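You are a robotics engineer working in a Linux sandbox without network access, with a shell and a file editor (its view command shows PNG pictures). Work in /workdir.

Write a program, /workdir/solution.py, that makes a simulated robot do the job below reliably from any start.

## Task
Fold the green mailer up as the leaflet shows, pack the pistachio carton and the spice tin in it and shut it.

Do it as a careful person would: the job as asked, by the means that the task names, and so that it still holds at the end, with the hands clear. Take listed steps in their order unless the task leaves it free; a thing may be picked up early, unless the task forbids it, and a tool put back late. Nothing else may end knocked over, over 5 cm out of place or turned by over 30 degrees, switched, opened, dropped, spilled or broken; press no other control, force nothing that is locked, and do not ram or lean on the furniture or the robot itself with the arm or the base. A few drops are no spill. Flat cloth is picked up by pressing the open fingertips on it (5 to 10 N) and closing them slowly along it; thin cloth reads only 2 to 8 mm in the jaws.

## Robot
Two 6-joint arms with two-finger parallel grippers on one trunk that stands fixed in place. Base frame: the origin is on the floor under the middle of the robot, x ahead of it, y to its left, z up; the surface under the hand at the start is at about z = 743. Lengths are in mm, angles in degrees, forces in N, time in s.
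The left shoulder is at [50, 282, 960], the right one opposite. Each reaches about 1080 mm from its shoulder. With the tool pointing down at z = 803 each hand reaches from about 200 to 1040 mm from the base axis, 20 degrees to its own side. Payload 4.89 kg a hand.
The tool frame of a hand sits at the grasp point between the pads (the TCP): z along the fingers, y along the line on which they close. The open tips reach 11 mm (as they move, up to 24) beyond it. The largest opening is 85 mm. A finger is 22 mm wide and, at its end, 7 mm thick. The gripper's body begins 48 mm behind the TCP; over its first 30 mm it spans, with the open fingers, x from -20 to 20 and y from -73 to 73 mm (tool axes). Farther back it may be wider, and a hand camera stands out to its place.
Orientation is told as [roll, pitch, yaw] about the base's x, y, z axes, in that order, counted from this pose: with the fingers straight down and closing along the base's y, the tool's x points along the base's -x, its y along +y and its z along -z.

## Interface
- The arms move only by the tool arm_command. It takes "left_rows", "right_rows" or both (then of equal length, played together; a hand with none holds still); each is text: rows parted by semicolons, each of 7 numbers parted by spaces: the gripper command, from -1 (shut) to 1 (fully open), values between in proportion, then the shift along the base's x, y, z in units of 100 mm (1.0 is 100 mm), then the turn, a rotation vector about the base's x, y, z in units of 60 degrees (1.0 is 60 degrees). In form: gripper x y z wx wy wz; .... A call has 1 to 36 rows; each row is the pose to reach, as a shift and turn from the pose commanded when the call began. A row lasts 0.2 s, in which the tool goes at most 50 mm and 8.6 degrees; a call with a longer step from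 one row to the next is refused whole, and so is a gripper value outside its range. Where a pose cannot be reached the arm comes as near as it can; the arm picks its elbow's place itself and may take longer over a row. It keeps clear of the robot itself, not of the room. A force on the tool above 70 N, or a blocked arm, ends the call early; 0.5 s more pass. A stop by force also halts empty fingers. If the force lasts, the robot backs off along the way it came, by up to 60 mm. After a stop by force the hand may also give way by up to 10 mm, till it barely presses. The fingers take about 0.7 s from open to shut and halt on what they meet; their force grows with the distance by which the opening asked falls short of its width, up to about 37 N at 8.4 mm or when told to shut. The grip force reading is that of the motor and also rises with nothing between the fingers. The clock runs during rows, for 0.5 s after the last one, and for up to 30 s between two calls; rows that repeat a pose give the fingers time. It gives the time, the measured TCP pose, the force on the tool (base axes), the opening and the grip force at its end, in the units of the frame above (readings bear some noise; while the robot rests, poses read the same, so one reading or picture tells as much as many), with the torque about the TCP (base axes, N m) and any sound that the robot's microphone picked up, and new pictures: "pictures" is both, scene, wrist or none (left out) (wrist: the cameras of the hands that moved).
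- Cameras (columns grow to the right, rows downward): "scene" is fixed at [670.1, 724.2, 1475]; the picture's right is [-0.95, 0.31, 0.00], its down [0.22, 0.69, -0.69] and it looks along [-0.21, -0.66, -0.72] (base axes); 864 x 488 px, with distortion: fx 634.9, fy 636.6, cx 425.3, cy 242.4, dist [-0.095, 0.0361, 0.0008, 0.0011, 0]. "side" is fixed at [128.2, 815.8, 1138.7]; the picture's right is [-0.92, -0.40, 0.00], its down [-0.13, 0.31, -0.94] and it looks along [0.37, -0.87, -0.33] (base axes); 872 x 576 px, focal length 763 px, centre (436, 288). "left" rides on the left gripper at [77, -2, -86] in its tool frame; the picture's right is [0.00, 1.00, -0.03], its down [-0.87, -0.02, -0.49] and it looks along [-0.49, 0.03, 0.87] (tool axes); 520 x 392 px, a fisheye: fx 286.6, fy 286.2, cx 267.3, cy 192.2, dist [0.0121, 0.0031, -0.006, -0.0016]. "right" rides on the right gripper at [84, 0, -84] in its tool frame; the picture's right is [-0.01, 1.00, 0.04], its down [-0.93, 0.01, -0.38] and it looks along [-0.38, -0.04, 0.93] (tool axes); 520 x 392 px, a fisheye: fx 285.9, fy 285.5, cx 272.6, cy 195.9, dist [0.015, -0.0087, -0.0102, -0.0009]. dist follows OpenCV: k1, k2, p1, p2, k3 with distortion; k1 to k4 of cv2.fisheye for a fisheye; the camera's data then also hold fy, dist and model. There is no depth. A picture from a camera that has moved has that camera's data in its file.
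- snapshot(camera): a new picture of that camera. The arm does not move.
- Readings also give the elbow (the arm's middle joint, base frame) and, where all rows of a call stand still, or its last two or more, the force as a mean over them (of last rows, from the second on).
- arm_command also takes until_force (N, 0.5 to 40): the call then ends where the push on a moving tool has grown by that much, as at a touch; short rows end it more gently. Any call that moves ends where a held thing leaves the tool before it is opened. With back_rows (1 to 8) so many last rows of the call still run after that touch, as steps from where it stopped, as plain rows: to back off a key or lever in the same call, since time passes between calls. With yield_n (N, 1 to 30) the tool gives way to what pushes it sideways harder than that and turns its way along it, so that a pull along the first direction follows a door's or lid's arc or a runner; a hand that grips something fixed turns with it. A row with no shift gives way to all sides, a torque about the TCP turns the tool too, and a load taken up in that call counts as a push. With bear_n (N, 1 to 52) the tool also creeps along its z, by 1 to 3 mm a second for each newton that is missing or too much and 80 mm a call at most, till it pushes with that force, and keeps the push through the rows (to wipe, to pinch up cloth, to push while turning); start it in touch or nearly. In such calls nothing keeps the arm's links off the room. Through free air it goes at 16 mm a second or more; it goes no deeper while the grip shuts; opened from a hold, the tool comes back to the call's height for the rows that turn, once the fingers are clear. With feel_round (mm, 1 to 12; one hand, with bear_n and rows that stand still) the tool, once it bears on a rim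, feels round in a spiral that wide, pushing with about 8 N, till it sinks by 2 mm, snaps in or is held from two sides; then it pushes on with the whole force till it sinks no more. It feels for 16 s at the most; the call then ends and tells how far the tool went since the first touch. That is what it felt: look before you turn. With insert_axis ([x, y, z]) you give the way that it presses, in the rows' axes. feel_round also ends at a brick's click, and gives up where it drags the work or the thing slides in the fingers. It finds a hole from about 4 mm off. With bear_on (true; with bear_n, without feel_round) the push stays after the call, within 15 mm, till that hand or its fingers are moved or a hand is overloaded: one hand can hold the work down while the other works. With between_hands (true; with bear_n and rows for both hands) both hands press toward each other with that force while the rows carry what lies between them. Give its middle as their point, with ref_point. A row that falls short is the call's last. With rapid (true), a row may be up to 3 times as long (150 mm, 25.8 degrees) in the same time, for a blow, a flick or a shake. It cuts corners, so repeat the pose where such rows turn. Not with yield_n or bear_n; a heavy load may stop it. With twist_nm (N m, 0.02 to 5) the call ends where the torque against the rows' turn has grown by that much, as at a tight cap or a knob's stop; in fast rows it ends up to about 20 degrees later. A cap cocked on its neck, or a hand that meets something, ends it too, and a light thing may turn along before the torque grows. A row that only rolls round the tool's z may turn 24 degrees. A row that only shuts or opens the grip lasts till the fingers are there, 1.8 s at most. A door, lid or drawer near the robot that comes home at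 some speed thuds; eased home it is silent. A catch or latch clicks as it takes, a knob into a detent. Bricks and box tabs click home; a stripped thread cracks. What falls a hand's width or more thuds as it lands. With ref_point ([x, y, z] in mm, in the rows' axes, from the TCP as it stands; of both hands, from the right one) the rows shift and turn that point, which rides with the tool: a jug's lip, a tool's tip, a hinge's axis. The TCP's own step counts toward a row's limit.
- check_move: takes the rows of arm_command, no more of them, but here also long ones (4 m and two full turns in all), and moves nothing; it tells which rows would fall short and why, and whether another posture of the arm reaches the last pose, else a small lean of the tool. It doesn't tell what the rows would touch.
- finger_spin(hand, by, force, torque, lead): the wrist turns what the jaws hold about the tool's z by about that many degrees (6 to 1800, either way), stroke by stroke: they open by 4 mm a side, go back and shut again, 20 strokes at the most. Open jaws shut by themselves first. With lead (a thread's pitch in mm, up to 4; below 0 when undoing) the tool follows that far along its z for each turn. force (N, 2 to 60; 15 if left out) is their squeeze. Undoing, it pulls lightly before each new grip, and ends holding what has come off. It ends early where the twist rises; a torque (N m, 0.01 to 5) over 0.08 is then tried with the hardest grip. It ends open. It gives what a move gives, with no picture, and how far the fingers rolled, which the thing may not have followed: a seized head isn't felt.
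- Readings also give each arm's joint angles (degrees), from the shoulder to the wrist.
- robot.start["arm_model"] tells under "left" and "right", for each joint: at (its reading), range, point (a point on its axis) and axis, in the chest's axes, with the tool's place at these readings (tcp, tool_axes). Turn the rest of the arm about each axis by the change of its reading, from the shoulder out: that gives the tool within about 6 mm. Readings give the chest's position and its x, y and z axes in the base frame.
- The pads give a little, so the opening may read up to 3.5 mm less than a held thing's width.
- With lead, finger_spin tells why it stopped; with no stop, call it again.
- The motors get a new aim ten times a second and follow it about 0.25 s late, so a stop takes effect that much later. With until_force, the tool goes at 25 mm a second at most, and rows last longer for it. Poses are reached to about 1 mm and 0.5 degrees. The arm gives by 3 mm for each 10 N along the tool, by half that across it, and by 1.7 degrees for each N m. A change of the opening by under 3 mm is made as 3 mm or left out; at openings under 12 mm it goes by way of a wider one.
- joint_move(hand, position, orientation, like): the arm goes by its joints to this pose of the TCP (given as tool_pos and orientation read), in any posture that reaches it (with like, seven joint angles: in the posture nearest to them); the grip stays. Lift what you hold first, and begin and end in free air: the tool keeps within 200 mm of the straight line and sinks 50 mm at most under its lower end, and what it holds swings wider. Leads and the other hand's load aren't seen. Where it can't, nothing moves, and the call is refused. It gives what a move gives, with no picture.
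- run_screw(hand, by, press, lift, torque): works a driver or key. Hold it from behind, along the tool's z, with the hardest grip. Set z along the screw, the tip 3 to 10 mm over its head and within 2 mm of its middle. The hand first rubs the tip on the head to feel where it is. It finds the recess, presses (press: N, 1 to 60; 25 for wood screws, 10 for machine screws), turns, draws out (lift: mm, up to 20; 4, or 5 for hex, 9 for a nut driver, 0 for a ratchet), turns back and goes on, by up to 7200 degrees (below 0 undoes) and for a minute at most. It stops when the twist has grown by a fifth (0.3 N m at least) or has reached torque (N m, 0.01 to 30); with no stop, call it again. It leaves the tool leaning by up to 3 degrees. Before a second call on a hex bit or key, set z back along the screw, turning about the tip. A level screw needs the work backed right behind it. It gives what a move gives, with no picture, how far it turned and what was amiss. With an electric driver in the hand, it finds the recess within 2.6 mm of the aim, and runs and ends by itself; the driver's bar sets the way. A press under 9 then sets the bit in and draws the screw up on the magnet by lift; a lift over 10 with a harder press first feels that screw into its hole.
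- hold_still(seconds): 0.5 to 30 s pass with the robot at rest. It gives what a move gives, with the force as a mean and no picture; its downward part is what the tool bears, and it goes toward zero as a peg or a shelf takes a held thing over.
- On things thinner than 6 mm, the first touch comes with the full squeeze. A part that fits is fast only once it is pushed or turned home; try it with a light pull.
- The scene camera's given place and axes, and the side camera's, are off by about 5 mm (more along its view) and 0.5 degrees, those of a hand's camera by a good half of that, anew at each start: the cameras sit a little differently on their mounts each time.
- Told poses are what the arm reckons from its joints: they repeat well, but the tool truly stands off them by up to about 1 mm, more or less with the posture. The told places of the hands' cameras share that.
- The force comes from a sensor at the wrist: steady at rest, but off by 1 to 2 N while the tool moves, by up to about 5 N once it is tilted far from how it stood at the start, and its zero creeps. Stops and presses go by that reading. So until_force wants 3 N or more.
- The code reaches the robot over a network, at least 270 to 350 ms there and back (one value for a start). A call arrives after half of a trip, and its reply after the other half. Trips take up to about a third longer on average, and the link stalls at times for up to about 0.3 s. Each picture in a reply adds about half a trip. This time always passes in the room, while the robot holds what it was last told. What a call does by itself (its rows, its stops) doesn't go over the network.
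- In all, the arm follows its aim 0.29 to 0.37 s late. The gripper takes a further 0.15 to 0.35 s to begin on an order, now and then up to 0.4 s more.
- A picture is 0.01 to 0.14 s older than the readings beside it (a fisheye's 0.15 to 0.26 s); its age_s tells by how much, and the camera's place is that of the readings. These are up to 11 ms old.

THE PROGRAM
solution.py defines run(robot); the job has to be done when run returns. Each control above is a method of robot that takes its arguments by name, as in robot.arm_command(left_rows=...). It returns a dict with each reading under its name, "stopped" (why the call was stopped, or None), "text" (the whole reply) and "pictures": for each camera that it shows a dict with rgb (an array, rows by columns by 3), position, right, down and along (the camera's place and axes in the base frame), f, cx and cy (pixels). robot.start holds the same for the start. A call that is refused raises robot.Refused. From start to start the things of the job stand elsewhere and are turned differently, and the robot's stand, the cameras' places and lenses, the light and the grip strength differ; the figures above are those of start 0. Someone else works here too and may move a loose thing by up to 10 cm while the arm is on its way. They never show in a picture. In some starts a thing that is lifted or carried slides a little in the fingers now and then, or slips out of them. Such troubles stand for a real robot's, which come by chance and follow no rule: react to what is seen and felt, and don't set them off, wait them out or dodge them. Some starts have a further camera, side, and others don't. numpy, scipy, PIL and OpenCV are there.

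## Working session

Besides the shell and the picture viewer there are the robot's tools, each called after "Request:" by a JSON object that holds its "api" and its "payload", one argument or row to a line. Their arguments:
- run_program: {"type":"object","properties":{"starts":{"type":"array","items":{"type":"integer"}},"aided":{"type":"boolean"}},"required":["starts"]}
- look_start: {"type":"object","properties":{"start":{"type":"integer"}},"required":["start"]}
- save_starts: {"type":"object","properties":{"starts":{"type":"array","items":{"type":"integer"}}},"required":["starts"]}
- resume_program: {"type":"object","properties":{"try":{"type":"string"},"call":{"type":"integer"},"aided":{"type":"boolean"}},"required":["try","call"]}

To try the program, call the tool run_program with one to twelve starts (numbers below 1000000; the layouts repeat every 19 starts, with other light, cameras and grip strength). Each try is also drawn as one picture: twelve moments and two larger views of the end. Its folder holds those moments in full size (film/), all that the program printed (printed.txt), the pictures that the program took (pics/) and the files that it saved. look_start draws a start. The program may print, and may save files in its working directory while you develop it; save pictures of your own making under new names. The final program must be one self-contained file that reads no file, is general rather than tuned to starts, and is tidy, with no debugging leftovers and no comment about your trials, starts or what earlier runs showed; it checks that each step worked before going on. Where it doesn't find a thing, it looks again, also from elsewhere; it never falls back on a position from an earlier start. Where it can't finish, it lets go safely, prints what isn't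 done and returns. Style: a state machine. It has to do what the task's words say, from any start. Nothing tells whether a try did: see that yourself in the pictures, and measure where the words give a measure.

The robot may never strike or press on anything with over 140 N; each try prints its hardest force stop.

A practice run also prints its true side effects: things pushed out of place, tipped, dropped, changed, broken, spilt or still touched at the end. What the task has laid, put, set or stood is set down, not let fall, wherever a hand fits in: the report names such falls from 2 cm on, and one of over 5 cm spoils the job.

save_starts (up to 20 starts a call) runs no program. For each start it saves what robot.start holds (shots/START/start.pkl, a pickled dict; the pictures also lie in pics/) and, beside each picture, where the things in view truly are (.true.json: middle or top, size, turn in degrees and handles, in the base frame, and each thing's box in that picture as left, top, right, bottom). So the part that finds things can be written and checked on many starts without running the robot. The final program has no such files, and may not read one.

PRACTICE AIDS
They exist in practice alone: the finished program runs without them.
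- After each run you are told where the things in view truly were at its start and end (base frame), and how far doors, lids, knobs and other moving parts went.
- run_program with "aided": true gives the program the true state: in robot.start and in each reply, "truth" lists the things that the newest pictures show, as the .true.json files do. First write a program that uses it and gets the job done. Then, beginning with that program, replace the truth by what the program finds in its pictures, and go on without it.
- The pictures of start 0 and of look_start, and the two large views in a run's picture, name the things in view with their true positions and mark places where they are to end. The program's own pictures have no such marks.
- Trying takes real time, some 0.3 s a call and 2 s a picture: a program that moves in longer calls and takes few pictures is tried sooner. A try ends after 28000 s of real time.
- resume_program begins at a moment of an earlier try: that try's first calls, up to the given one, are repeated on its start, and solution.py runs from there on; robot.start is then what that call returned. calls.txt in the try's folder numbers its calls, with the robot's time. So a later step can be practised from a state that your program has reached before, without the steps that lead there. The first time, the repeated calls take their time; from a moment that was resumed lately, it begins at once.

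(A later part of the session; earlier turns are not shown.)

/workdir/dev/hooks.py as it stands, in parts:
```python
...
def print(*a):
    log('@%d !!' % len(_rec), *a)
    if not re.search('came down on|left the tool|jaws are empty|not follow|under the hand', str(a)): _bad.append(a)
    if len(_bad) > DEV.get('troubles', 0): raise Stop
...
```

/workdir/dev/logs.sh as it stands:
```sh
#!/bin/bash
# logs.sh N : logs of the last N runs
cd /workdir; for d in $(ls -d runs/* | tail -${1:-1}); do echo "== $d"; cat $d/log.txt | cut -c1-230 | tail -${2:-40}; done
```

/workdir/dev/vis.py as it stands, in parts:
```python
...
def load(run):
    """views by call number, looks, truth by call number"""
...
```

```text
truly, parts that move: green mailer tuck flap turns from 90 (shut) to 0 (open) degrees: -0 at the start, -0 to 114.6 on the way, 88.3 at the end; green mailer left lid wing turns from 90 (shut) to 0 (open) degrees: 0 at the start, -0.4 to 92.3 on the way, 89 at the end; green mailer lid turns from 90 (shut) to 0 (open) degrees: -0 at the start, -2.4 to 91.3 on the way, 91.3 at the end; green mailer left back ear turns from 90 (shut) to 0 (open) degrees: 0 at the start, -1.1 to 137.9 on the way, 89.5 at the end; green mailer back wall turns from 90 (shut) to 0 (open) degrees: -0 at the start, -0 to 135.2 on the way, 91.3 at the end; green mailer right lid wing turns from 90 (shut) to 0 (open) degrees: 0 at the start, -0.7 to 94.8 on the way, 89 at the end; green mailer right inner wall turns from 90 (shut) to 0 (open) degrees: 0 at the start, 0 to 115 on the way, 86.7 at the end; green mailer right back ear turns from 90 (shut) to 0 (open) degrees: 0 at the start, -1.1 to 137.6 on the way, 89.5 at the end

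start 61: the program ran to its end; ended at 888 s after 422 calls; force stops 0; side effects: none; picture: runs/055_start61/film.png
truly, at the start (base frame, mm): green mailer middle [524.0, -68.0, 743.0], turned -113.0 degrees; pistachio carton middle [527.0, 344.0, 750.0], turned 158.0 degrees; green mailer inside top [527.0, -69.0, 745.0], turned -113.0 degrees; spice tin middle [580.0, -315.0, 751.0], turned -94.0 degrees; green mailer right lid wing middle [642.0, -232.0, 743.0], turned to 0.0 degrees (shut 90.0, open 0.0); green mailer left inner wall middle [599.0, 108.0, 743.0], turned to 0.0 degrees (shut 90.0, open 0.0); green mailer left wall top middle [586.0, 77.0, 743.0], turned to 0.0 degrees (shut 90.0, open 0.0); green mailer right back ear middle [557.0, -207.0, 743.0], turned to 0.0 degrees (shut 90.0, open 0.0); green mailer left front ear middle [490.0, 71.0, 743.0], turned to -0.0 degrees (shut 90.0, open 0.0); green mailer left outer wall middle [572.0, 46.0, 743.0], turned to -0.0 degrees (shut 90.0, open 0.0); green mailer right inner wall middle [449.0, -244.0, 743.0], turned to 0.0 degrees (shut 90.0, open 0.0); green mailer right wall top middle [462.0, -213.0, 743.0], turned to 0.0 degrees (shut 90.0, open 0.0); green mailer tuck flap middle [757.0, -168.0, 743.0], turned to -0.0 degrees (shut 90.0, open 0.0); green mailer left back ear middle [648.0, 4.0, 743.0], turned to 0.0 degrees (shut 90.0, open 0.0); green mailer lid middle [682.0, -136.0, 743.0], turned to -0.0 degrees (shut 90.0, open 0.0); green mailer right outer wall middle [475.0, -182.0, 743.0], turned to -0.0 degrees (shut 90.0, open 0.0)
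truly, at the end (base frame, mm): green mailer middle [614.0, -1.0, 743.0], turned -88.0 degrees; pistachio carton middle [612.0, 15.0, 753.0], turned -177.0 degrees; green mailer inside top [618.0, -1.0, 745.0], turned -88.0 degrees; spice tin middle [634.0, -48.0, 754.0], turned -56.0 degrees; green mailer left wall top middle [610.0, 89.0, 804.0], turned to 92.0 degrees (shut 90.0, open 0.0); green mailer right wall top middle [617.0, -91.0, 804.0], turned to 92.5 degrees (shut 90.0, open 0.0); green mailer left front ear middle [578.0, 88.0, 773.0], turned to 89.5 degrees (shut 90.0, open 0.0); green mailer right front ear middle [585.0, -92.0, 773.0], turned to 89.5 degrees (shut 90.0, open 0.0); green mailer left lid wing middle [611.0, 81.0, 779.0], turned to 89.0 degrees (shut 90.0, open 0.0); green mailer left outer wall middle [610.0, 92.0, 774.0], turned to 89.6 degrees (shut 90.0, open 0.0); green mailer right lid wing middle [617.0, -83.0, 779.0], turned to 89.0 degrees (shut 90.0, open 0.0); green mailer right outer wall middle [617.0, -95.0, 774.0], turned to 89.6 degrees (shut 90.0, open 0.0); green mailer left inner wall middle [610.0, 85.0, 774.0], turned to 87.3 degrees (shut 90.0, open 0.0); green mailer right inner wall middle [617.0, -87.0, 774.0], turned to 86.8 degrees (shut 90.0, open 0.0); green mailer left back ear middle [641.0, 90.0, 772.0], turned to 89.5 degrees (shut 90.0, open 0.0); green mailer right back ear middle [648.0, -90.0, 772.0], turned to 89.5 degrees (shut 90.0, open 0.0)
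truly, parts that move: green mailer right lid wing turns from 90 (shut) to 0 (open) degrees: 0 at the start, -0.5 to 93.7 on the way, 89 at the end; green mailer left inner wall turns from 90 (shut) to 0 (open) degrees: 0 at the start, 0 to 113.3 on the way, 87.3 at the end; green mailer left wall top turns from 90 (shut) to 0 (open) degrees: 0 at the start, -0.1 to 93.2 on the way, 92 at the end; green mailer right back ear turns from 90 (shut) to 0 (open) degrees: 0 at the start, -1 to 137.6 on the way, 89.5 at the end; green mailer left front ear turns from 90 (shut) to 0 (open) degrees: -0 at the start, -3.3 to 141.3 on the way, 89.5 at the end; green mailer left outer wall turns from 90 (shut) to 0 (open) degrees: -0 at the start, -0 to 92.1 on the way, 89.6 at the end; green mailer right inner wall turns from 90 (shut) to 0 (open) degrees: 0 at the start, 0 to 111 on the way, 86.8 at the end; green mailer right wall top turns from 90 (shut) to 0 (open) degrees: 0 at the start, -0.2 to 93.8 on the way, 92.5 at the end

start 63: the program ran to its end; ended at 906 s after 427 calls; force stops 0; side effects: none; picture: runs/055_start63/film.png
truly, at the start (base frame, mm): green mailer middle [641.0, 20.0, 747.0], turned -67.0 degrees; pistachio carton middle [449.0, 217.0, 754.0], turned 83.0 degrees; green mailer inside top [644.0, 22.0, 749.0], turned -67.0 degrees; spice tin middle [854.0, -258.0, 754.0], turned -72.0 degrees; green mailer right inner wall middle [715.0, -156.0, 747.0], turned to 0.0 degrees (shut 90.0, open 0.0); green mailer right front ear middle [607.0, -119.0, 747.0], turned to -0.0 degrees (shut 90.0, open 0.0); green mailer right wall top middle [702.0, -125.0, 747.0], turned to 0.0 degrees (shut 90.0, open 0.0); green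 mailer right outer wall middle [689.0, -94.0, 747.0], turned to -0.0 degrees (shut 90.0, open 0.0); green mailer left inner wall middle [566.0, 196.0, 747.0], turned to 0.0 degrees (shut 90.0, open 0.0); green mailer left wall top middle [579.0, 165.0, 747.0], turned to 0.0 degrees (shut 90.0, open 0.0); green mailer left outer wall middle [592.0, 134.0, 747.0], turned to -0.0 degrees (shut 90.0, open 0.0); green mailer left back ear middle [674.0, 159.0, 747.0], turned to 0.0 degrees (shut 90.0, open 0.0); green mailer left front ear middle [517.0, 92.0, 747.0], turned to -0.0 degrees (shut 90.0, open 0.0); green mailer right back ear middle [764.0, -52.0, 747.0], turned to 0.0 degrees (shut 90.0, open 0.0); green mailer front wall middle [561.0, -14.0, 747.0], turned to 0.0 degrees (shut 90.0, open 0.0); green mailer left lid wing middle [759.0, 184.0, 747.0], turned to 0.0 degrees (shut 90.0, open 0.0)
truly, at the end (base frame, mm): green mailer middle [656.0, 14.0, 747.0], turned -78.0 degrees; pistachio carton middle [654.0, 30.0, 757.0], turned -168.0 degrees; green mailer inside top [659.0, 15.0, 749.0], turned -78.0 degrees; spice tin middle [688.0, -27.0, 757.0], turned -26.0 degrees; green mailer right wall top middle [674.0, -75.0, 808.0], turned to 91.9 degrees (shut 90.0, open 0.0); green mailer left wall top middle [637.0, 102.0, 808.0], turned to 91.7 degrees (shut 90.0, open 0.0); green mailer right front ear middle [643.0, -81.0, 777.0], turned to 89.5 degrees (shut 90.0, open 0.0); green mailer left front ear middle [606.0, 95.0, 777.0], turned to 89.5 degrees (shut 90.0, open 0.0); green mailer right lid wing middle [673.0, -67.0, 784.0], turned to 89.0 degrees (shut 90.0, open 0.0); green mailer right outer wall middle [675.0, -78.0, 778.0], turned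 to 89.5 degrees (shut 90.0, open 0.0); green mailer left lid wing middle [639.0, 94.0, 784.0], turned to 89.0 degrees (shut 90.0, open 0.0); green mailer left outer wall middle [636.0, 105.0, 778.0], turned to 89.6 degrees (shut 90.0, open 0.0); green mailer right inner wall middle [673.0, -71.0, 778.0], turned to 87.4 degrees (shut 90.0, open 0.0); green mailer left inner wall middle [638.0, 98.0, 778.0], turned to 87.6 degrees (shut 90.0, open 0.0); green mailer right back ear middle [704.0, -68.0, 776.0], turned to 89.5 degrees (shut 90.0, open 0.0); green mailer left back ear middle [667.0, 108.0, 776.0], turned to 89.5 degrees (shut 90.0, open 0.0)
truly, parts that move: green mailer right inner wall turns from 90 (shut) to 0 (open) degrees: 0 at the start, 0 to 119.9 on the way, 87.4 at the end; green mailer right front ear turns from 90 (shut) to 0 (open) degrees: -0 at the start, -3.9 to 141 on the way, 89.5 at the end; green mailer right wall top turns from 90 (shut) to 0 (open) degrees: 0 at the start, -0.2 to 93.1 on the way, 91.9 at the end; green mailer right outer wall turns from 90 (shut) to 0 (open) degrees: -0 at the start, -0.1 to 90.5 on the way, 89.5 at the end; green mailer left inner wall turns from 90 (shut) to 0 (open) degrees: 0 at the start, 0 to 119.3 on the way, 87.6 at the end; green mailer left wall top turns from 90 (shut) to 0 (open) degrees: 0 at the start, -0.1 to 92.9 on the way, 91.7 at the end; green mailer left outer wall turns from 90 (shut) to 0 (open) degrees: -0 at the start, -0 to 91 on the way, 89.6 at the end; green mailer left back ear turns from 90 (shut) to 0 (open) degrees: 0 at the start, -1.1 to 138.1 on the way, 89.5 at the end

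start 64: the program ran to its end; ended at 995 s after 454 calls; force stops 0; side effects: none; picture: runs/055_start64/film.png
truly, at the start (base frame, mm): green mailer middle [551.0, -234.0, 734.0], turned -67.0 degrees; pistachio carton middle [644.0, 173.0, 742.0], turned 10.0 degrees; green mailer inside top [555.0, -233.0, 736.0], turned -67.0 degrees; spice tin middle [534.0, -432.0, 741.0], turned -92.0 degrees; green mailer right inner wall middle [626.0, -410.0, 734.0], turned to 0.0 degrees (shut 90.0, open 0.0); green mailer right wall top middle [613.0, -380.0, 734.0], turned to 0.0 degrees (shut 90.0, open 0.0); green mailer left lid wing middle [669.0, -70.0, 734.0], turned to 0.0 degrees (shut 90.0, open 0.0); green mailer right outer wall middle [600.0, -349.0, 734.0], turned to -0.0 degrees (shut 90.0, open 0.0); green mailer right front ear middle [517.0, -374.0, 734.0], turned to -0.0 degrees (shut 90.0, open 0.0); green mailer left back ear middle [585.0, -95.0, 734.0], turned to 0.0 degrees (shut 90.0, open 0.0); green mailer left inner wall middle [476.0, -59.0, 734.0], turned to 0.0 degrees (shut 90.0, open 0.0); green mailer right back ear middle [675.0, -307.0, 734.0], turned to 0.0 degrees (shut 90.0, open 0.0); green mailer left wall top middle [489.0, -89.0, 734.0], turned to 0.0 degrees (shut 90.0, open 0.0); green mailer left outer wall middle [502.0, -120.0, 734.0], turned to -0.0 degrees (shut 90.0, open 0.0); green mailer lid middle [709.0, -167.0, 734.0], turned to -0.0 degrees (shut 90.0, open 0.0); green mailer tuck flap middle [785.0, -135.0, 734.0], turned to -0.0 degrees (shut 90.0, open 0.0)
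truly, at the end (base frame, mm): green mailer middle [614.0, -182.0, 734.0], turned -92.0 degrees; pistachio carton middle [618.0, -166.0, 745.0], turned -2.0 degrees; green mailer inside top [618.0, -182.0, 736.0], turned -92.0 degrees; spice tin middle [634.0, -234.0, 744.0], turned -76.0 degrees; green mailer right wall top middle [611.0, -272.0, 795.0], turned to 91.9 degrees (shut 90.0, open 0.0); green mailer left wall top middle [618.0, -92.0, 795.0], turned to 91.8 degrees (shut 90.0, open 0.0); green mailer right front ear middle [579.0, -271.0, 764.0], turned to 89.5 degrees (shut 90.0, open 0.0); green mailer left front ear middle [586.0, -90.0, 764.0], turned to 89.5 degrees (shut 90.0, open 0.0); green mailer right lid wing middle [612.0, -264.0, 770.0], turned to 89.0 degrees (shut 90.0, open 0.0); green mailer left lid wing middle [618.0, -99.0, 770.0], turned to 89.0 degrees (shut 90.0, open 0.0); green mailer right outer wall middle [611.0, -275.0, 765.0], turned to 89.6 degrees (shut 90.0, open 0.0); green mailer left outer wall middle [618.0, -88.0, 765.0], turned to 89.5 degrees (shut 90.0, open 0.0); green mailer right inner wall middle [611.0, -268.0, 765.0], turned to 87.4 degrees (shut 90.0, open 0.0); green mailer left inner wall middle [618.0, -95.0, 765.0], turned to 87.5 degrees (shut 90.0, open 0.0); green mailer left back ear middle [649.0, -93.0, 763.0], turned to 89.5 degrees (shut 90.0, open 0.0); green mailer right back ear middle [642.0, -273.0, 763.0], turned to 89.5 degrees (shut 90.0, open 0.0)
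truly, parts that move: green mailer right inner wall turns from 90 (shut) to 0 (open) degrees: 0 at the start, 0 to 119.4 on the way, 87.4 at the end; green mailer right wall top turns from 90 (shut) to 0 (open) degrees: 0 at the start, -0.2 to 93.2 on the way, 91.9 at the end; green mailer left lid wing turns from 90 (shut) to 0 (open) degrees: 0 at the start, 0 to 93 on the way, 89 at the end; green mailer right outer wall turns from 90 (shut) to 0 (open) degrees: -0 at the start, -0.1 to 90.5 on the way, 89.6 at the end; green mailer right front ear turns from 90 (shut) to 0 (open) degrees: -0 at the start, -2.4 to 140.9 on the way, 89.5 at the end; green mailer left back ear turns from 90 (shut) to 0 (open) degrees: 0 at the start, -1.2 to 137.2 on the way, 89.5 at the end; green mailer left inner wall turns from 90 (shut) to 0 (open) degrees: 0 at the start, 0 to 112.1 on the way, 87.5 at the end; green mailer right back ear turns from 90 (shut) to 0 (open) degrees: 0 at the start, -1.2 to 138 on the way, 89.5 at the end

start 66: the program ran to its end; ended at 1000 s after 453 calls; force stops 0; side effects: none; picture: runs/055_start66/film.png
truly, at the start (base frame, mm): green mailer middle [445.0, -56.0, 748.0], turned -73.0 degrees; pistachio carton middle [420.0, 210.0, 755.0], turned -23.0 degrees; green mailer inside top [448.0, -55.0, 750.0], turned -73.0 degrees; spice tin middle [411.0, -323.0, 756.0], turned -85.0 degrees; green mailer left lid wing middle [579.0, 94.0, 748.0], turned to 0.0 degrees (shut 90.0, open 0.0); green mailer left back ear middle [493.0, 79.0, 748.0], turned to 0.0 degrees (shut 90.0, open 0.0); green mailer left inner wall middle [388.0, 126.0, 748.0], turned to 0.0 degrees (shut 90.0, open 0.0); green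 mailer left wall top middle [398.0, 94.0, 748.0], turned to 0.0 degrees (shut 90.0, open 0.0); green mailer left outer wall middle [408.0, 62.0, 748.0], turned to -0.0 degrees (shut 90.0, open 0.0); green mailer lid middle [609.0, -6.0, 748.0], turned to -0.0 degrees (shut 90.0, open 0.0); green mailer back wall middle [528.0, -31.0, 748.0], turned to -0.0 degrees (shut 90.0, open 0.0); green mailer tuck flap middle [687.0, 18.0, 748.0], turned to -0.0 degrees (shut 90.0, open 0.0); green mailer right inner wall middle [501.0, -239.0, 748.0], turned to 0.0 degrees (shut 90.0, open 0.0); green mailer left front ear middle [329.0, 28.0, 748.0], turned to -0.0 degrees (shut 90.0, open 0.0); mailer leaflet middle [841.0, -86.0, 879.0], turned -83.0 degrees; green mailer right wall top middle [491.0, -207.0, 748.0], turned to 0.0 degrees (shut 90.0, open 0.0)
truly, at the end (base frame, mm): green mailer middle [578.0, -58.0, 748.0], turned -90.0 degrees; pistachio carton middle [581.0, -42.0, 758.0], turned 0.0 degrees; green mailer inside top [582.0, -58.0, 750.0], turned -90.0 degrees; spice tin middle [596.0, -103.0, 759.0], turned -40.0 degrees; green mailer right wall top middle [577.0, -148.0, 809.0], turned to 92.7 degrees (shut 90.0, open 0.0); green mailer left wall top middle [578.0, 32.0, 809.0], turned to 92.3 degrees (shut 90.0, open 0.0); green mailer left front ear middle [546.0, 32.0, 778.0], turned to 89.5 degrees (shut 90.0, open 0.0); green mailer right front ear middle [545.0, -148.0, 778.0], turned to 89.5 degrees (shut 90.0, open 0.0); green mailer right lid wing middle [578.0, -141.0, 784.0], turned to 89.0 degrees (shut 90.0, open 0.0); green mailer left lid wing middle [579.0, 24.0, 784.0], turned to 89.0 degrees (shut 90.0, open 0.0); green mailer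 right outer wall middle [577.0, -152.0, 779.0], turned to 89.6 degrees (shut 90.0, open 0.0); green mailer left outer wall middle [578.0, 35.0, 779.0], turned to 89.6 degrees (shut 90.0, open 0.0); green mailer right inner wall middle [577.0, -145.0, 779.0], turned to 86.7 degrees (shut 90.0, open 0.0); green mailer left inner wall middle [578.0, 28.0, 779.0], turned to 87.0 degrees (shut 90.0, open 0.0); green mailer right back ear middle [608.0, -148.0, 777.0], turned to 89.5 degrees (shut 90.0, open 0.0); green mailer left back ear middle [609.0, 32.0, 777.0], turned to 89.5 degrees (shut 90.0, open 0.0)
truly, parts that move: green mailer left lid wing turns from 90 (shut) to 0 (open) degrees: 0 at the start, -1 to 92.7 on the way, 89 at the end; green mailer left back ear turns from 90 (shut) to 0 (open) degrees: 0 at the start, -1.2 to 135.5 on the way, 89.5 at the end; green mailer left inner wall turns from 90 (shut) to 0 (open) degrees: 0 at the start, 0 to 113.8 on the way, 87 at the end; green mailer left wall top turns from 90 (shut) to 0 (open) degrees: 0 at the start, -0.1 to 93.5 on the way, 92.3 at the end; green mailer left outer wall turns from 90 (shut) to 0 (open) degrees: -0 at the start, -0 to 91.8 on the way, 89.6 at the end; green mailer lid turns from 90 (shut) to 0 (open) degrees: -0 at the start, -1.6 to 91.3 on the way, 91.3 at the end; green mailer back wall turns from 90 (shut) to 0 (open) degrees: -0 at the start, -0 to 135.3 on the way, 91.3 at the end; green mailer tuck flap turns from 90 (shut) to 0 (open) degrees: -0 at the start, -0 to 115.3 on the way, 88.3 at the end

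start 67: the program ran to its end; ended at 929 s after 423 calls; force stops 0; side effects: none; picture: runs/055_start67/film.png
truly, at the start (base frame, mm): green mailer middle [568.0, 137.0, 742.0], turned -97.0 degrees; pistachio carton middle [496.0, 505.0, 748.0], turned -1.0 degrees; green mailer inside top [572.0, 137.0, 743.0], turned -97.0 degrees; spice tin middle [695.0, -121.0, 748.0], turned -62.0 degrees; green mailer left inner wall middle [590.0, 327.0, 742.0], turned to 0.0 degrees (shut 90.0, open 0.0); green mailer left wall top middle [586.0, 294.0, 742.0], turned to 0.0 degrees (shut 90.0, open 0.0); green mailer left back ear middle [666.0, 242.0, 742.0], turned to 0.0 degrees (shut 90.0, open 0.0); green mailer left outer wall middle [582.0, 260.0, 742.0], turned to -0.0 degrees (shut 90.0, open 0.0); green mailer right inner wall middle [546.0, -53.0, 742.0], turned to 0.0 degrees (shut 90.0, open 0.0); green mailer left lid wing middle [752.0, 221.0, 742.0], turned to 0.0 degrees (shut 90.0, open 0.0); green mailer right wall top middle [550.0, -20.0, 742.0], turned to 0.0 degrees (shut 90.0, open 0.0); green mailer left front ear middle [496.0, 261.0, 742.0], turned to -0.0 degrees (shut 90.0, open 0.0); green mailer right outer wall middle [554.0, 14.0, 742.0], turned to -0.0 degrees (shut 90.0, open 0.0); green mailer right back ear middle [640.0, 13.0, 742.0], turned to 0.0 degrees (shut 90.0, open 0.0); green mailer right front ear middle [470.0, 33.0, 742.0], turned to -0.0 degrees (shut 90.0, open 0.0); green mailer right lid wing middle [728.0, 14.0, 742.0], turned to 0.0 degrees (shut 90.0, open 0.0)
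truly, at the end (base frame, mm): green mailer middle [610.0, 177.0, 742.0], turned -77.0 degrees; pistachio carton middle [606.0, 193.0, 751.0], turned 13.0 degrees; green mailer inside top [614.0, 178.0, 743.0], turned -77.0 degrees; spice tin middle [643.0, 133.0, 751.0], turned -23.0 degrees; green mailer left wall top middle [589.0, 265.0, 803.0], turned to 92.7 degrees (shut 90.0, open 0.0); green mailer right wall top middle [630.0, 89.0, 803.0], turned to 90.9 degrees (shut 90.0, open 0.0); green mailer left front ear middle [558.0, 257.0, 771.0], turned to 89.5 degrees (shut 90.0, open 0.0); green mailer right front ear middle [599.0, 82.0, 771.0], turned to 89.5 degrees (shut 90.0, open 0.0); green mailer left lid wing middle [592.0, 257.0, 778.0], turned to 89.0 degrees (shut 90.0, open 0.0); green mailer left outer wall middle [589.0, 268.0, 773.0], turned to 89.6 degrees (shut 90.0, open 0.0); green mailer right lid wing middle [629.0, 97.0, 778.0], turned to 89.0 degrees (shut 90.0, open 0.0); green mailer right outer wall middle [631.0, 86.0, 773.0], turned to 89.5 degrees (shut 90.0, open 0.0); green mailer left inner wall middle [590.0, 261.0, 773.0], turned to 86.6 degrees (shut 90.0, open 0.0); green mailer right inner wall middle [629.0, 93.0, 773.0], turned to 88.5 degrees (shut 90.0, open 0.0); green mailer left back ear middle [620.0, 272.0, 771.0], turned to 89.5 degrees (shut 90.0, open 0.0); green mailer right back ear middle [660.0, 96.0, 771.0], turned to 89.5 degrees (shut 90.0, open 0.0)
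truly, parts that move: green mailer left inner wall turns from 90 (shut) to 0 (open) degrees: 0 at the start, 0 to 110 on the way, 86.6 at the end; green mailer left wall top turns from 90 (shut) to 0 (open) degrees: 0 at the start, -0.1 to 93.9 on the way, 92.7 at the end; green mailer left back ear turns from 90 (shut) to 0 (open) degrees: 0 at the start, -1.1 to 139.3 on the way, 89.5 at the end; green mailer left outer wall turns from 90 (shut) to 0 (open) degrees: -0 at the start, -0 to 92.3 on the way, 89.6 at the end; green mailer right inner wall turns from 90 (shut) to 0 (open) degrees: 0 at the start, 0 to 117.2 on the way, 88.5 at the end; green mailer left lid wing turns from 90 (shut) to 0 (open) degrees: 0 at the start, 0 to 93.8 on the way, 89 at the end; green mailer right wall top turns from 90 (shut) to 0 (open) degrees: 0 at the start, -0.2 to 92.1 on the way, 90.9 at the end; green mailer left front ear turns from 90 (shut) to 0 (open) degrees: -0 at the start, -2.7 to 141.5 on the way, 89.5 at the end

start 68: the program ran to its end; ended at 919 s after 411 calls; force stops 0; side effects: none; picture: runs/055_start68/film.png
truly, at the start (base frame, mm): green mailer middle [662.0, -16.0, 735.0], turned -126.0 degrees; pistachio carton middle [696.0, 229.0, 742.0], turned -67.0 degrees; green mailer inside top [665.0, -19.0, 737.0], turned -126.0 degrees; spice tin middle [567.0, -338.0, 742.0], turned -84.0 degrees; green mailer right back ear middle [662.0, -160.0, 735.0], turned to 0.0 degrees (shut 90.0, open 0.0); green mailer left front ear middle [661.0, 127.0, 735.0], turned to -0.0 degrees (shut 90.0, open 0.0); green mailer right inner wall middle [548.0, -170.0, 735.0], turned to 0.0 degrees (shut 90.0, open 0.0); green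 mailer right wall top middle [568.0, -143.0, 735.0], turned to 0.0 degrees (shut 90.0, open 0.0); green mailer right lid wing middle [739.0, -203.0, 735.0], turned to 0.0 degrees (shut 90.0, open 0.0); green mailer right outer wall middle [588.0, -116.0, 735.0], turned to -0.0 degrees (shut 90.0, open 0.0); green mailer front wall middle [592.0, 35.0, 735.0], turned to 0.0 degrees (shut 90.0, open 0.0); green mailer left outer wall middle [735.0, 84.0, 735.0], turned to -0.0 degrees (shut 90.0, open 0.0); green mailer left wall top middle [755.0, 111.0, 735.0], turned to 0.0 degrees (shut 90.0, open 0.0); green mailer left inner wall middle [775.0, 138.0, 735.0], turned to 0.0 degrees (shut 90.0, open 0.0); green mailer back wall middle [732.0, -68.0, 735.0], turned to -0.0 degrees (shut 90.0, open 0.0); green mailer right front ear middle [524.0, -58.0, 735.0], turned to -0.0 degrees (shut 90.0, open 0.0)
truly, at the end (base frame, mm): green mailer middle [611.0, -14.0, 735.0], turned -94.0 degrees; pistachio carton middle [613.0, 2.0, 745.0], turned -4.0 degrees; green mailer inside top [615.0, -14.0, 737.0], turned -94.0 degrees; spice tin middle [627.0, -62.0, 745.0], turned -24.0 degrees; green mailer right wall top middle [604.0, -104.0, 796.0], turned to 92.7 degrees (shut 90.0, open 0.0); green mailer left wall top middle [618.0, 76.0, 796.0], turned to 92.1 degrees (shut 90.0, open 0.0); green mailer right front ear middle [572.0, -101.0, 765.0], turned to 89.5 degrees (shut 90.0, open 0.0); green mailer left front ear middle [586.0, 78.0, 765.0], turned to 89.5 degrees (shut 90.0, open 0.0); green mailer right lid wing middle [605.0, -96.0, 771.0], turned to 89.0 degrees (shut 90.0, open 0.0); green mailer left lid wing middle [618.0, 68.0, 771.0], turned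 to 89.0 degrees (shut 90.0, open 0.0); green mailer right outer wall middle [604.0, -107.0, 766.0], turned to 89.6 degrees (shut 90.0, open 0.0); green mailer left outer wall middle [618.0, 79.0, 766.0], turned to 89.6 degrees (shut 90.0, open 0.0); green mailer right inner wall middle [604.0, -100.0, 766.0], turned to 86.6 degrees (shut 90.0, open 0.0); green mailer left inner wall middle [618.0, 72.0, 766.0], turned to 87.2 degrees (shut 90.0, open 0.0); green mailer right back ear middle [635.0, -106.0, 764.0], turned to 89.5 degrees (shut 90.0, open 0.0); green mailer left back ear middle [649.0, 73.0, 764.0], turned to 89.5 degrees (shut 90.0, open 0.0)
truly, parts that move: green mailer right back ear turns from 90 (shut) to 0 (open) degrees: 0 at the start, -1.2 to 137.4 on the way, 89.5 at the end; green mailer left front ear turns from 90 (shut) to 0 (open) degrees: -0 at the start, -3.2 to 142.6 on the way, 89.5 at the end; green mailer right inner wall turns from 90 (shut) to 0 (open) degrees: 0 at the start, 0 to 111.4 on the way, 86.6 at the end; green mailer right wall top turns from 90 (shut) to 0 (open) degrees: 0 at the start, -0.2 to 93.9 on the way, 92.7 at the end; green mailer right lid wing turns from 90 (shut) to 0 (open) degrees: 0 at the start, -0.5 to 94.2 on the way, 89 at the end; green mailer right outer wall turns from 90 (shut) to 0 (open) degrees: -0 at the start, -0.1 to 90.5 on the way, 89.6 at the end; green mailer front wall turns from 90 (shut) to 0 (open) degrees: 0 at the start, 0 to 138.8 on the way, 89.2 at the end; green mailer left outer wall turns from 90 (shut) to 0 (open) degrees: -0 at the start, -0 to 91.8 on the way, 89.6 at the end

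start 70: the program ran to its end; ended at 926 s after 408 calls; force stops 0; side effects: none; picture: runs/055_start70/film.png
truly, at the start (base frame, mm): green mailer middle [459.0, -42.0, 750.0], turned -68.0 degrees; pistachio carton middle [557.0, 253.0, 757.0], turned -105.0 degrees; green mailer inside top [463.0, -40.0, 752.0], turned -68.0 degrees; spice tin middle [472.0, -429.0, 758.0], turned -113.0 degrees; green mailer left lid wing middle [580.0, 120.0, 750.0], turned to 0.0 degrees (shut 90.0, open 0.0); green mailer tuck flap middle [694.0, 54.0, 750.0], turned to -0.0 degrees (shut 90.0, open 0.0); green mailer left back ear middle [495.0, 97.0, 750.0], turned to 0.0 degrees (shut 90.0, open 0.0); green mailer lid middle [619.0, 23.0, 750.0], turned to -0.0 degrees (shut 90.0, open 0.0); green mailer back wall middle [540.0, -9.0, 750.0], turned to -0.0 degrees (shut 90.0, open 0.0); green mailer left wall top middle [400.0, 105.0, 750.0], turned to 0.0 degrees (shut 90.0, open 0.0); green mailer left outer wall middle [412.0, 73.0, 750.0], turned to -0.0 degrees (shut 90.0, open 0.0); green mailer left inner wall middle [387.0, 135.0, 750.0], turned to 0.0 degrees (shut 90.0, open 0.0); green mailer right inner wall middle [531.0, -219.0, 750.0], turned to 0.0 degrees (shut 90.0, open 0.0); green mailer right lid wing middle [659.0, -74.0, 750.0], turned to 0.0 degrees (shut 90.0, open 0.0); green mailer right wall top middle [518.0, -188.0, 750.0], turned to 0.0 degrees (shut 90.0, open 0.0); green mailer right outer wall middle [505.0, -157.0, 750.0], turned to -0.0 degrees (shut 90.0, open 0.0)
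truly, at the end (base frame, mm): green mailer middle [620.0, -53.0, 750.0], turned -94.0 degrees; pistachio carton middle [622.0, -37.0, 760.0], turned -4.0 degrees; green mailer inside top [624.0, -53.0, 752.0], turned -94.0 degrees; spice tin middle [634.0, -100.0, 761.0], turned -52.0 degrees; green mailer left wall top middle [626.0, 37.0, 811.0], turned to 91.8 degrees (shut 90.0, open 0.0); green mailer right wall top middle [614.0, -143.0, 811.0], turned to 92.4 degrees (shut 90.0, open 0.0); green mailer left front ear middle [594.0, 39.0, 780.0], turned to 89.5 degrees (shut 90.0, open 0.0); green mailer right front ear middle [583.0, -141.0, 780.0], turned to 89.5 degrees (shut 90.0, open 0.0); green mailer left lid wing middle [626.0, 29.0, 786.0], turned to 89.0 degrees (shut 90.0, open 0.0); green mailer left outer wall middle [626.0, 40.0, 781.0], turned to 89.6 degrees (shut 90.0, open 0.0); green mailer right lid wing middle [616.0, -135.0, 786.0], turned to 89.0 degrees (shut 90.0, open 0.0); green mailer right outer wall middle [614.0, -147.0, 781.0], turned to 89.6 degrees (shut 90.0, open 0.0); green mailer left inner wall middle [625.0, 33.0, 781.0], turned to 87.5 degrees (shut 90.0, open 0.0); green mailer right inner wall middle [615.0, -139.0, 781.0], turned to 87.0 degrees (shut 90.0, open 0.0); green mailer right back ear middle [645.0, -145.0, 779.0], turned to 89.5 degrees (shut 90.0, open 0.0); green mailer left back ear middle [657.0, 35.0, 779.0], turned to 89.5 degrees (shut 90.0, open 0.0)
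truly, parts that move: green mailer left lid wing turns from 90 (shut) to 0 (open) degrees: 0 at the start, -0.1 to 93.1 on the way, 89 at the end; green mailer tuck flap turns from 90 (shut) to 0 (open) degrees: -0 at the start, -0 to 118.2 on the way, 88.3 at the end; green mailer left back ear turns from 90 (shut) to 0 (open) degrees: 0 at the start, -1 to 136.9 on the way, 89.5 at the end; green mailer lid turns from 90 (shut) to 0 (open) degrees: -0 at the start, -1.3 to 91.3 on the way, 91.3 at the end; green mailer back wall turns from 90 (shut) to 0 (open) degrees: -0 at the start, -0 to 135.1 on the way, 91.3 at the end; green mailer left wall top turns from 90 (shut) to 0 (open) degrees: 0 at the start, -0.1 to 93.1 on the way, 91.8 at the end; green mailer left outer wall turns from 90 (shut) to 0 (open) degrees: -0 at the start, -0 to 92.1 on the way, 89.6 at the end; green mailer left inner wall turns from 90 (shut) to 0 (open) degrees: 0 at the start, 0 to 113.4 on the way, 87.5 at the end
```

```bash
cd /workdir; dev/logs.sh 10 199 | grep -E '==|!!|can:|Error'
```

```text
== runs/055_start33
@347 !! pack tin: stopped in row 1 (right hand): the held thing left the tool; the commanded pose is now the measured one
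@396 !! pack tin: stopped in row 2 (right hand): the held thing left the tool; the commanded pose is now the measured one
@443 !! pack tin: stopped in row 1 (right hand): the held thing left the tool; the commanded pose is now the measured one
@587 !! The mailer is folded, packed and shut.
== runs/055_start59
@418 !! The mailer is folded, packed and shut.
== runs/055_start60
@445 !! The mailer is folded, packed and shut.
== runs/055_start61
@422 !! The mailer is folded, packed and shut.
== runs/055_start63
@427 !! The mailer is folded, packed and shut.
== runs/055_start64
@454 !! The mailer is folded, packed and shut.
== runs/055_start66
@453 !! The mailer is folded, packed and shut.
== runs/055_start67
@71 !! crease walls: the front wall is not creased
@423 !! The mailer is folded, packed and shut.
== runs/055_start68
@411 !! The mailer is folded, packed and shut.
== runs/055_start70
@105 !! move away: a finger came down on something
@408 !! The mailer is folded, packed and shut.
```

```bash
cd /workdir; cat dev/sliplog.py; python3 dev/sliplog.py 55 | cut -c1-220
```

```text
import sys,pickle,glob; import numpy as np
for d in sorted(glob.glob('/workdir/runs/0[4-9]*')):
    if int(d.split('/')[-1][:3])<int(sys.argv[1]): continue
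    try: rec=pickle.load(open(d+'/rec.pkl','rb'))
    except Exception: continue
    for i,r in enumerate(rec):
        st=r['rep'].get('stopped') or ''
        if 'left the tool' in st and r['tag'][:4] in('set_','pick'):
            n='left' if r['hands'][0]<0 else 'right'; print(d.split('/')[-1],r['n'],r['tag'],st[:18],' '.join('[w%.1f F%.0f z%.0f]'%(q['rep'][n+'_grip_width'],q['rep'][n+'_gripper_force'],q['rep'][n+'_tool_pos'][2]-q['frame'][0][2]) for q in rec[i-3:i+1] if n+'_grip_width' in q['rep']))
055_start33 60 pick_up<fetch stopped in row 3 ( [w62.4 F0 z24] [w59.2 F0 z24] [w56.4 F0 z25] [w54.4 F29 z26]
055_start33 347 pick_up<fetch stopped in row 1 ( [w59.2 F0 z25] [w56.4 F0 z25] [w54.4 F34 z26] [w54.4 F4 z31]
055_start33 394 pick_up<fetch stopped in row 3 ( [w62.0 F0 z24] [w58.8 F0 z25] [w56.0 F0 z26] [w54.4 F3 z26]
055_start33 396 pick_up<fetch stopped in row 2 ( [w56.0 F0 z26] [w54.4 F3 z26] [w54.4 F34 z26] [w52.8 F0 z40]
055_start33 443 pick_up<fetch stopped in row 1 ( [w59.2 F0 z25] [w56.4 F0 z25] [w54.4 F34 z26] [w53.6 F3 z31]
055_start60 332 pick_up<fetch stopped in row 3 ( [w59.2 F0 z24] [w56.3 F0 z24] [w53.3 F0 z26] [w59.6 F1 z26]
055_start60 333 pick_up<fetch stopped in row 1 ( [w56.3 F0 z24] [w53.3 F0 z26] [w59.6 F1 z26] [w51.1 F17 z26]
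055_start67 353 pick_up<fetch stopped in row 3 ( [w58.7 F0 z23] [w56.2 F0 z24] [w52.9 F0 z24] [w56.9 F1 z25]
055_start67 354 pick_up<fetch stopped in row 1 ( [w85.3 F0 z265] [w85.3 F0 z265] [w85.3 F0 z265] [w85.3 F0 z265]
```

```bash
cd /workdir && ALL=1 python3 dev/show.py 55/33 333:350 | cut -c1-230; ALL=1 python3 dev/show.py 55/33 386:398 | cut -c1-230;  sed -n '/@347/,/@5[0-9][0-9]/p' runs/055_start33/log.txt | grep -v "pack tin m"
```

```text
333 settle<park B=89 eFR=90 eBL=90 eBR=90 oL=90 oR=90 tR=93 iR=87 F=89 eFL=90 tL=91 iL=88 M(0,-1,1,0)
336 fetch<pack R(284,-169,130 g85 F0,-1,1 ) 
337 settle<fetch 
341 pick_up<fetch R(283,-171,31 g85 F1,-1,1 ) 
342  R(283,-171,10 g85 F0,-1,1 ) 
343  R(283,-171,6 g62 F0,-1,1 ) 
344  R(283,-171,6 g59 F0,-1,1 ) 
345  R(283,-171,6 g56 F0,-1,1 ) 
346  R(283,-171,6 g54 F0,-1,1 ) 
347  R(283,-171,12 g54 F0,0,0 )  stopped in row 1 (right hand): the held thing left the tool; the commanded 
348 let_go<recover R(283,-171,12 g67 F0,-1,1 ) 
349 park<let_go L(-185,-60,255 g85 F1,1,0 ) R(185,-60,255 g67 F0,0,0 ) 
350  L(-185,-60,255 g85 F1,1,0 ) R(184,-60,255 g85 F0,-1,0 ) 
389 pick_up<fetch R(284,-169,32 g85 F0,-1,1 ) B=89 eFR=90 eBL=90 eBR=90 oL=90 oR=90 tR=93 iR=87 F=89 eFL=90 tL=91 iL=88 M(0,-1,1,0)
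390  R(284,-169,10 g85 F0,-1,2 ) 
391  R(284,-169,6 g62 F1,-1,1 ) 
392  R(284,-169,6 g59 F1,-1,1 ) 
393  R(284,-169,7 g56 F1,0,1 ) 
394  R(284,-169,7 g54 F0,0,1 )  stopped in row 3 (right hand): the held thing left the tool; the commanded 
395  L(-184,-60,256 g85 F1,1,0 ) R(284,-169,7 g54 F1,-1,3 ) 
396  R(284,-169,20 g53 F0,-1,0 )  stopped in row 2 (right hand): the held thing left the tool; the commanded 
397 park<let_go L(-185,-60,255 g85 F1,0,0 ) R(185,-60,255 g52 F0,0,1 ) 
398  L(-185,-60,255 g85 F1,1,0 ) R(185,-60,255 g85 F0,0,0 ) 
@347 !! pack tin: stopped in row 1 (right hand): the held thing left the tool; the commanded pose is now the measured one
  spice 0.25 at [-71.  23.] err [210. 346.] -0
  spice 0.24 at [61.  6.] err [187. 215.] -0
  spice 0.29 at [-52. -93.] err [ 93. 332.] -0
  spice 0.34 at [-74. -88.] err [ 99. 355.] -0
  spice 0.94 at [ 284. -166.] err [3. 0.] -0
  spice 0.95 at [ 284. -169.] err [1. 1.] -0
@396 !! pack tin: stopped in row 2 (right hand): the held thing left the tool; the commanded pose is now the measured one
  spice 0.18 at [62.  5.] err [187. 213.] -0
  spice 0.22 at [64.  6.] err [188. 211.] -0
  spice 0.34 at [-73. -88.] err [100. 353.] -0
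  spice 0.94 at [ 284. -169.] err [ 3. -0.] -0
  spice 0.95 at [ 283. -171.] err [1. 0.] -0
@443 !! pack tin: stopped in row 1 (right hand): the held thing left the tool; the commanded pose is now the measured one
  spice 0.18 at [62.  7.] err [ 70. 103.] -0
  spice 0.21 at [67. -2.] err [60. 98.] -0
  spice 0.92 at [170. -57.] err [ 0. -2.] -0
  spice 0.94 at [171. -58.] err [-1. -2.] -0
  spice 0.93 at [12. 18.] err [0. 0.] 0
  spice 0.94 at [52. 21.] err [-0.  0.] 0
@505 push tin aside m0.95 err 0.2 0.5 0.1 y-0.6 iR=90(87!)
```

```bash
cd /workdir && cat > dev/griplog.py <<'E'
import sys,pickle,glob; import numpy as np
out=[]
for d in sorted(glob.glob('/workdir/runs/0[4-9]*')):
    if int(d.split('/')[-1][:3])<int(sys.argv[1]): continue
    try: rec=pickle.load(open(d+'/rec.pkl','rb'))
    except Exception: continue
    rec=[r for r in rec if r['call']=='arm_command']; i=0
    while i<len(rec):
        if not rec[i]['tag'].startswith('pick_up'): i+=1; continue
        j=i
        while j<len(rec) and rec[j]['tag'][:7] in('pick_up','set_dow'): j+=1
        n='left' if rec[i]['hands'][0]<0 else 'right'; seq=rec[i+2:j]; i=j
        W=[r['rep'][n+'_grip_width'] for r in seq]; Fo=[r['rep'][n+'_gripper_force'] for r in seq]; S=['!' if 'left the' in (r['rep'].get('stopped') or '') else '' for r in seq]
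        k=next((k for k,f in enumerate(Fo) if f>14),None)
        if k is None: continue
        cmd=62-3.1*(k-sum(map(bool,S[:k]))); tilt=abs(np.array(seq[0]['rep'][n+'_orientation'][:2])).max()
        out.append(('tin' if tilt>8 else 'car',round(W[k]-cmd,1),d.split('/')[-1],' '.join('%.1f/%.0f%s'%t for t in list(zip(W,Fo,S))[max(k-1-sum(map(bool,S[:k])),0):k+5])))
for o in sorted(out): print(*o)
E
python3 dev/griplog.py 48
```

```text
car -0.3 048_start6 56.4/0 52.4/27 53.2/0!
car 2.9 052_start8 56.4/1 55.6/15 55.6/15 55.6/16 55.6/14 55.6/15
car 3.2 052_start8 56.7/2 55.9/14 55.9/14 55.9/15 55.9/15 55.9/15
car 3.7 048_start7 54.0/3 53.3/17 53.3/17 53.3/17 53.3/17 53.3/17
car 4.1 052_start0 54.4/3 53.7/15 53.7/15 53.7/15 53.7/14 53.7/15
car 4.3 052_start33 51.6/6 50.8/17 50.8/17 50.8/18 50.8/18 50.8/18
car 4.3 055_start33 51.2/6 50.8/18 50.8/18 50.8/18 50.8/18 50.8/18
car 4.3 055_start33 51.6/5 50.8/18 50.8/18 50.8/18 50.8/18 50.8/18
car 4.4 048_start3 54.5/6 54.0/14 54.0/14 54.0/14 54.0/14 54.0/14
car 4.4 048_start3 54.5/6 54.0/15 54.0/14 54.0/15 54.0/14 54.0/14
car 4.4 055_start60 54.4/7 54.0/14 54.0/15 54.0/15 54.0/15 54.0/15
car 4.7 048_start13 51.5/6 51.2/16 51.2/17 51.2/16 51.2/16 51.2/16
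car 4.7 048_start13 51.5/7 51.2/16 51.2/17 51.2/16 51.2/17 51.2/17
car 4.7 052_start12 55.2/8 54.3/18 54.3/18 54.3/18 54.3/18 54.3/19
car 4.8 055_start60 54.4/7 54.4/14 54.4/15 54.4/14 54.4/15 54.4/14
car 5.1 052_start4 55.2/6 54.7/14 54.7/14 54.7/14 54.7/14 54.7/14
car 5.1 055_start59 51.9/7 51.6/14 51.6/15 51.6/14 51.6/14 51.6/15
car 5.1 055_start61 55.3/8 54.7/15 54.7/15 54.7/15 54.7/15 54.7/15
car 5.8 048_start11 49.6/8 49.2/14 49.2/14 49.2/14 49.2/14 49.2/15
car 5.8 055_start68 49.6/11 49.2/18 49.2/18 49.2/17 49.2/18 49.2/17
car 5.9 048_start6 52.8/9 52.4/18 52.4/19 52.4/18 52.4/19 52.4/18
car 5.9 049_start9 52.8/10 52.4/18 52.4/19 52.4/18 52.4/19 52.4/18
car 5.9 049_start9 52.8/10 52.4/19 52.4/18 52.4/18 52.4/18 52.4/18
car 5.9 055_start63 52.8/12 52.4/23 52.4/23 52.4/22 52.4/22 52.4/23
car 6.0 055_start66 52.8/8 52.5/14 52.5/15 52.5/14 52.5/15 52.5/15
car 6.0 055_start66 52.8/8 52.5/14 52.5/15 52.5/14 52.5/15 52.5/15
car 6.2 048_start11 50.0/8 49.6/15 49.6/15 49.6/14 49.6/15 49.6/15
car 6.2 049_start16 52.7/8 52.7/15 52.7/16 52.7/15 52.7/16 52.7/15
car 6.2 049_start16 53.0/9 52.7/15 52.7/16 52.7/16 52.7/16 52.7/16
car 6.2 049_start17 52.7/12 52.7/21 52.7/20 52.4/21 52.4/21 52.7/20
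car 6.2 055_start68 49.9/12 49.6/18 49.6/18 49.6/18 49.6/18 49.6/18
car 6.3 052_start1 52.8/11 52.8/20 52.8/20 52.8/20 52.8/21 52.8/20
car 6.3 055_start63 53.2/14 52.8/19 52.8/20 52.8/20 52.8/19 52.8/20
car 6.6 055_start67 59.0/0! 50.8/3 50.4/11 50.0/20 50.0/20 50.0/20 50.0/20 50.0/19
car 6.7 049_start18 53.5/13 53.2/24 53.2/24 53.2/24 53.2/24 53.2/23
car 6.7 055_start64 53.2/13 53.2/19 53.2/19 53.2/19 53.2/19 53.2/19
car 7.0 048_start10 50.4/10 50.4/16 50.4/16 50.4/16 50.4/16 50.4/16
car 7.0 048_start15 50.8/12 50.4/18 50.4/18 50.4/18 50.4/18 50.4/18
car 7.1 048_start6 53.6/13 53.6/19 53.6/19 53.6/19 53.6/19 53.6/19
car 7.1 052_start24 54.0/13 53.6/19 53.6/19 53.6/20 53.6/19 53.6/18
car 7.5 052_start37 54.0/9 54.0/16 54.0/16 54.0/16 54.0/17 54.0/16
car 7.7 049_start2 51.1/11 51.1/16 51.1/16 51.1/16 51.1/16 51.1/16
car 7.7 055_start70 51.1/12 51.1/22 51.1/22 51.1/23 51.1/23 51.1/23
car 10.2 052_start37 53.6/14 53.6/22 53.6/20 53.6/21 53.6/21 53.6/21
tin 1.4 052_start0 56.4/0 54.1/18! 54.1/3 54.1/18 54.1/17 54.1/17
tin 1.5 048_start3 53.3/0 51.1/3! 51.1/2! 51.1/27 51.1/27 51.1/28 51.1/27 51.1/27
tin 1.5 048_start3 53.3/0 54.5/2! 52.3/1! 53.5/1! 51.1/27 49.7/0!
tin 1.5 055_start60 53.3/0 59.6/1! 51.1/17! 59.6/0 51.1/14 51.1/14 51.1/15
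tin 1.7 052_start33 56.4/0 54.4/29! 54.4/2 54.4/20 54.4/21 54.4/21
tin 1.7 055_start33 56.0/0 54.4/3! 54.4/34 52.8/0!
tin 1.7 055_start33 56.4/0 54.4/29! 61.2/2 54.4/19 54.4/19 54.4/19
tin 1.7 055_start33 56.4/0 54.4/34 53.6/3!
tin 1.7 055_start33 56.4/0 54.4/34 54.4/4!
tin 1.8 055_start61 59.2/0 57.6/18 57.6/18 57.6/18 57.6/18 57.6/18
tin 1.9 048_start10 53.1/0 51.5/18 51.5/18 51.5/18 51.5/18 51.5/18
tin 2.1 052_start1 52.8/0 51.7/36 51.7/36 57.2/2!
tin 2.2 048_start15 59.1/0 58.0/17 58.0/16 58.0/16 58.0/17 58.0/17
tin 2.2 048_start15 59.1/0 58.0/17 58.0/17 56.4/0!
tin 2.2 048_start15 59.1/0 58.0/17 58.0/18 58.0/17 58.0/18 58.0/17
tin 2.2 049_start4 59.2/0 58.0/18 58.0/18 58.0/18 58.0/18 58.0/18
tin 2.2 052_start12 56.0/0 54.9/31 54.9/31 54.9/31 54.9/31 54.9/30
tin 2.2 052_start4 59.2/0 58.0/17 58.0/18 58.0/18 58.0/18 58.0/18
tin 2.2 052_start4 59.2/0 58.0/18 58.0/17 58.0/18 58.0/17 58.0/18
tin 2.2 055_start61 59.2/0 58.0/18 58.0/17 58.0/18 58.0/17 58.0/18
tin 2.2 055_start67 53.3/0 51.8/18 51.8/18 51.8/17 51.8/18 51.8/18
tin 2.5 048_start7 53.3/0 52.1/17 52.1/17 52.1/17 52.1/17 52.1/17
tin 2.5 049_start5 53.2/0 52.1/17 52.1/17 52.1/18 52.1/17 52.1/17
tin 2.5 052_start24 53.2/0 52.1/17 52.1/17 52.1/17 52.1/17 52.1/17
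tin 2.5 052_start24 53.2/0 52.1/19 52.1/19 52.1/19 52.1/20 52.1/18
tin 2.5 052_start8 59.7/0 58.3/20 58.3/20 58.3/20 58.3/20 58.3/19
tin 2.5 055_start68 59.2/0 58.3/17 58.3/17 58.3/17 58.3/18 58.3/17
tin 2.6 048_start11 59.2/0 58.4/17 58.4/18 58.4/18 58.4/18 58.4/18
tin 2.6 048_start6 58.8/0 58.4/19 58.4/19 58.4/19 58.4/19 58.4/19
tin 2.6 055_start63 59.2/0 58.4/18 58.4/18 58.4/17 58.4/18 58.4/18
tin 2.7 048_start7 52.8/0 52.3/17 52.3/17 52.3/17 52.3/17 52.3/17
tin 2.8 049_start2 53.2/0 52.4/18 52.4/18 52.4/18 52.4/18 52.4/18
tin 2.8 055_start64 53.2/0 52.4/17 52.4/17 52.4/18 52.4/17 52.4/17
tin 2.8 055_start64 53.2/0 52.4/18 52.4/18 52.4/18 52.4/18 52.4/18
tin 3.0 049_start18 58.8/0 58.8/18 58.8/18 58.8/19 58.8/18 58.8/19
tin 3.0 049_start18 59.5/0 58.8/18 58.8/18 58.8/17 58.8/18 58.8/18
tin 3.0 049_start9 59.2/0 58.8/18 58.8/18 58.8/18 58.8/18 58.8/18
tin 3.0 049_start9 59.2/0 58.8/18 58.8/18 58.8/18 58.8/18 58.8/18
tin 3.0 055_start66 59.3/0 58.8/15 58.8/16 58.8/16 58.8/16 58.8/15
tin 3.1 052_start8 59.1/0 58.9/20 58.9/19 58.9/20 58.9/21 58.9/20
tin 3.2 049_start2 53.2/0 52.8/16 52.8/17 52.8/16 52.8/16 52.8/16
tin 3.2 055_start59 53.1/0 52.8/18 52.8/17 52.8/17 52.8/18 52.8/17
tin 3.4 049_start16 59.2/0 59.2/18 59.2/18 59.2/18 59.2/18 59.2/17
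tin 3.4 049_start17 59.2/0 59.2/18 59.2/18 59.2/18 59.2/18 59.2/18
tin 3.4 049_start17 59.2/1 59.2/20 59.2/20 59.2/19 59.2/18 59.2/18
tin 3.5 055_start66 59.3/0 59.3/16 59.3/16 59.3/16 59.3/16 59.3/16
tin 3.7 049_start16 59.5/0 59.5/18 59.5/17 59.5/17 59.5/17 59.5/17
tin 3.8 048_start13 59.6/0 59.6/18 59.6/18 59.6/18 59.6/18 59.6/18
tin 4.0 055_start33 54.0/1 53.6/20 53.6/20 53.6/20 53.6/20 53.6/20
tin 4.2 055_start70 60.0/1 60.0/16 60.0/16 60.0/16 60.0/16 60.0/16
tin 6.2 052_start37 58.9/5 58.9/20 58.9/20 58.9/20 58.9/20 58.9/20
tin 6.2 052_start37 58.9/5 58.9/21 58.9/20 58.9/21 58.9/21 58.9/21
```

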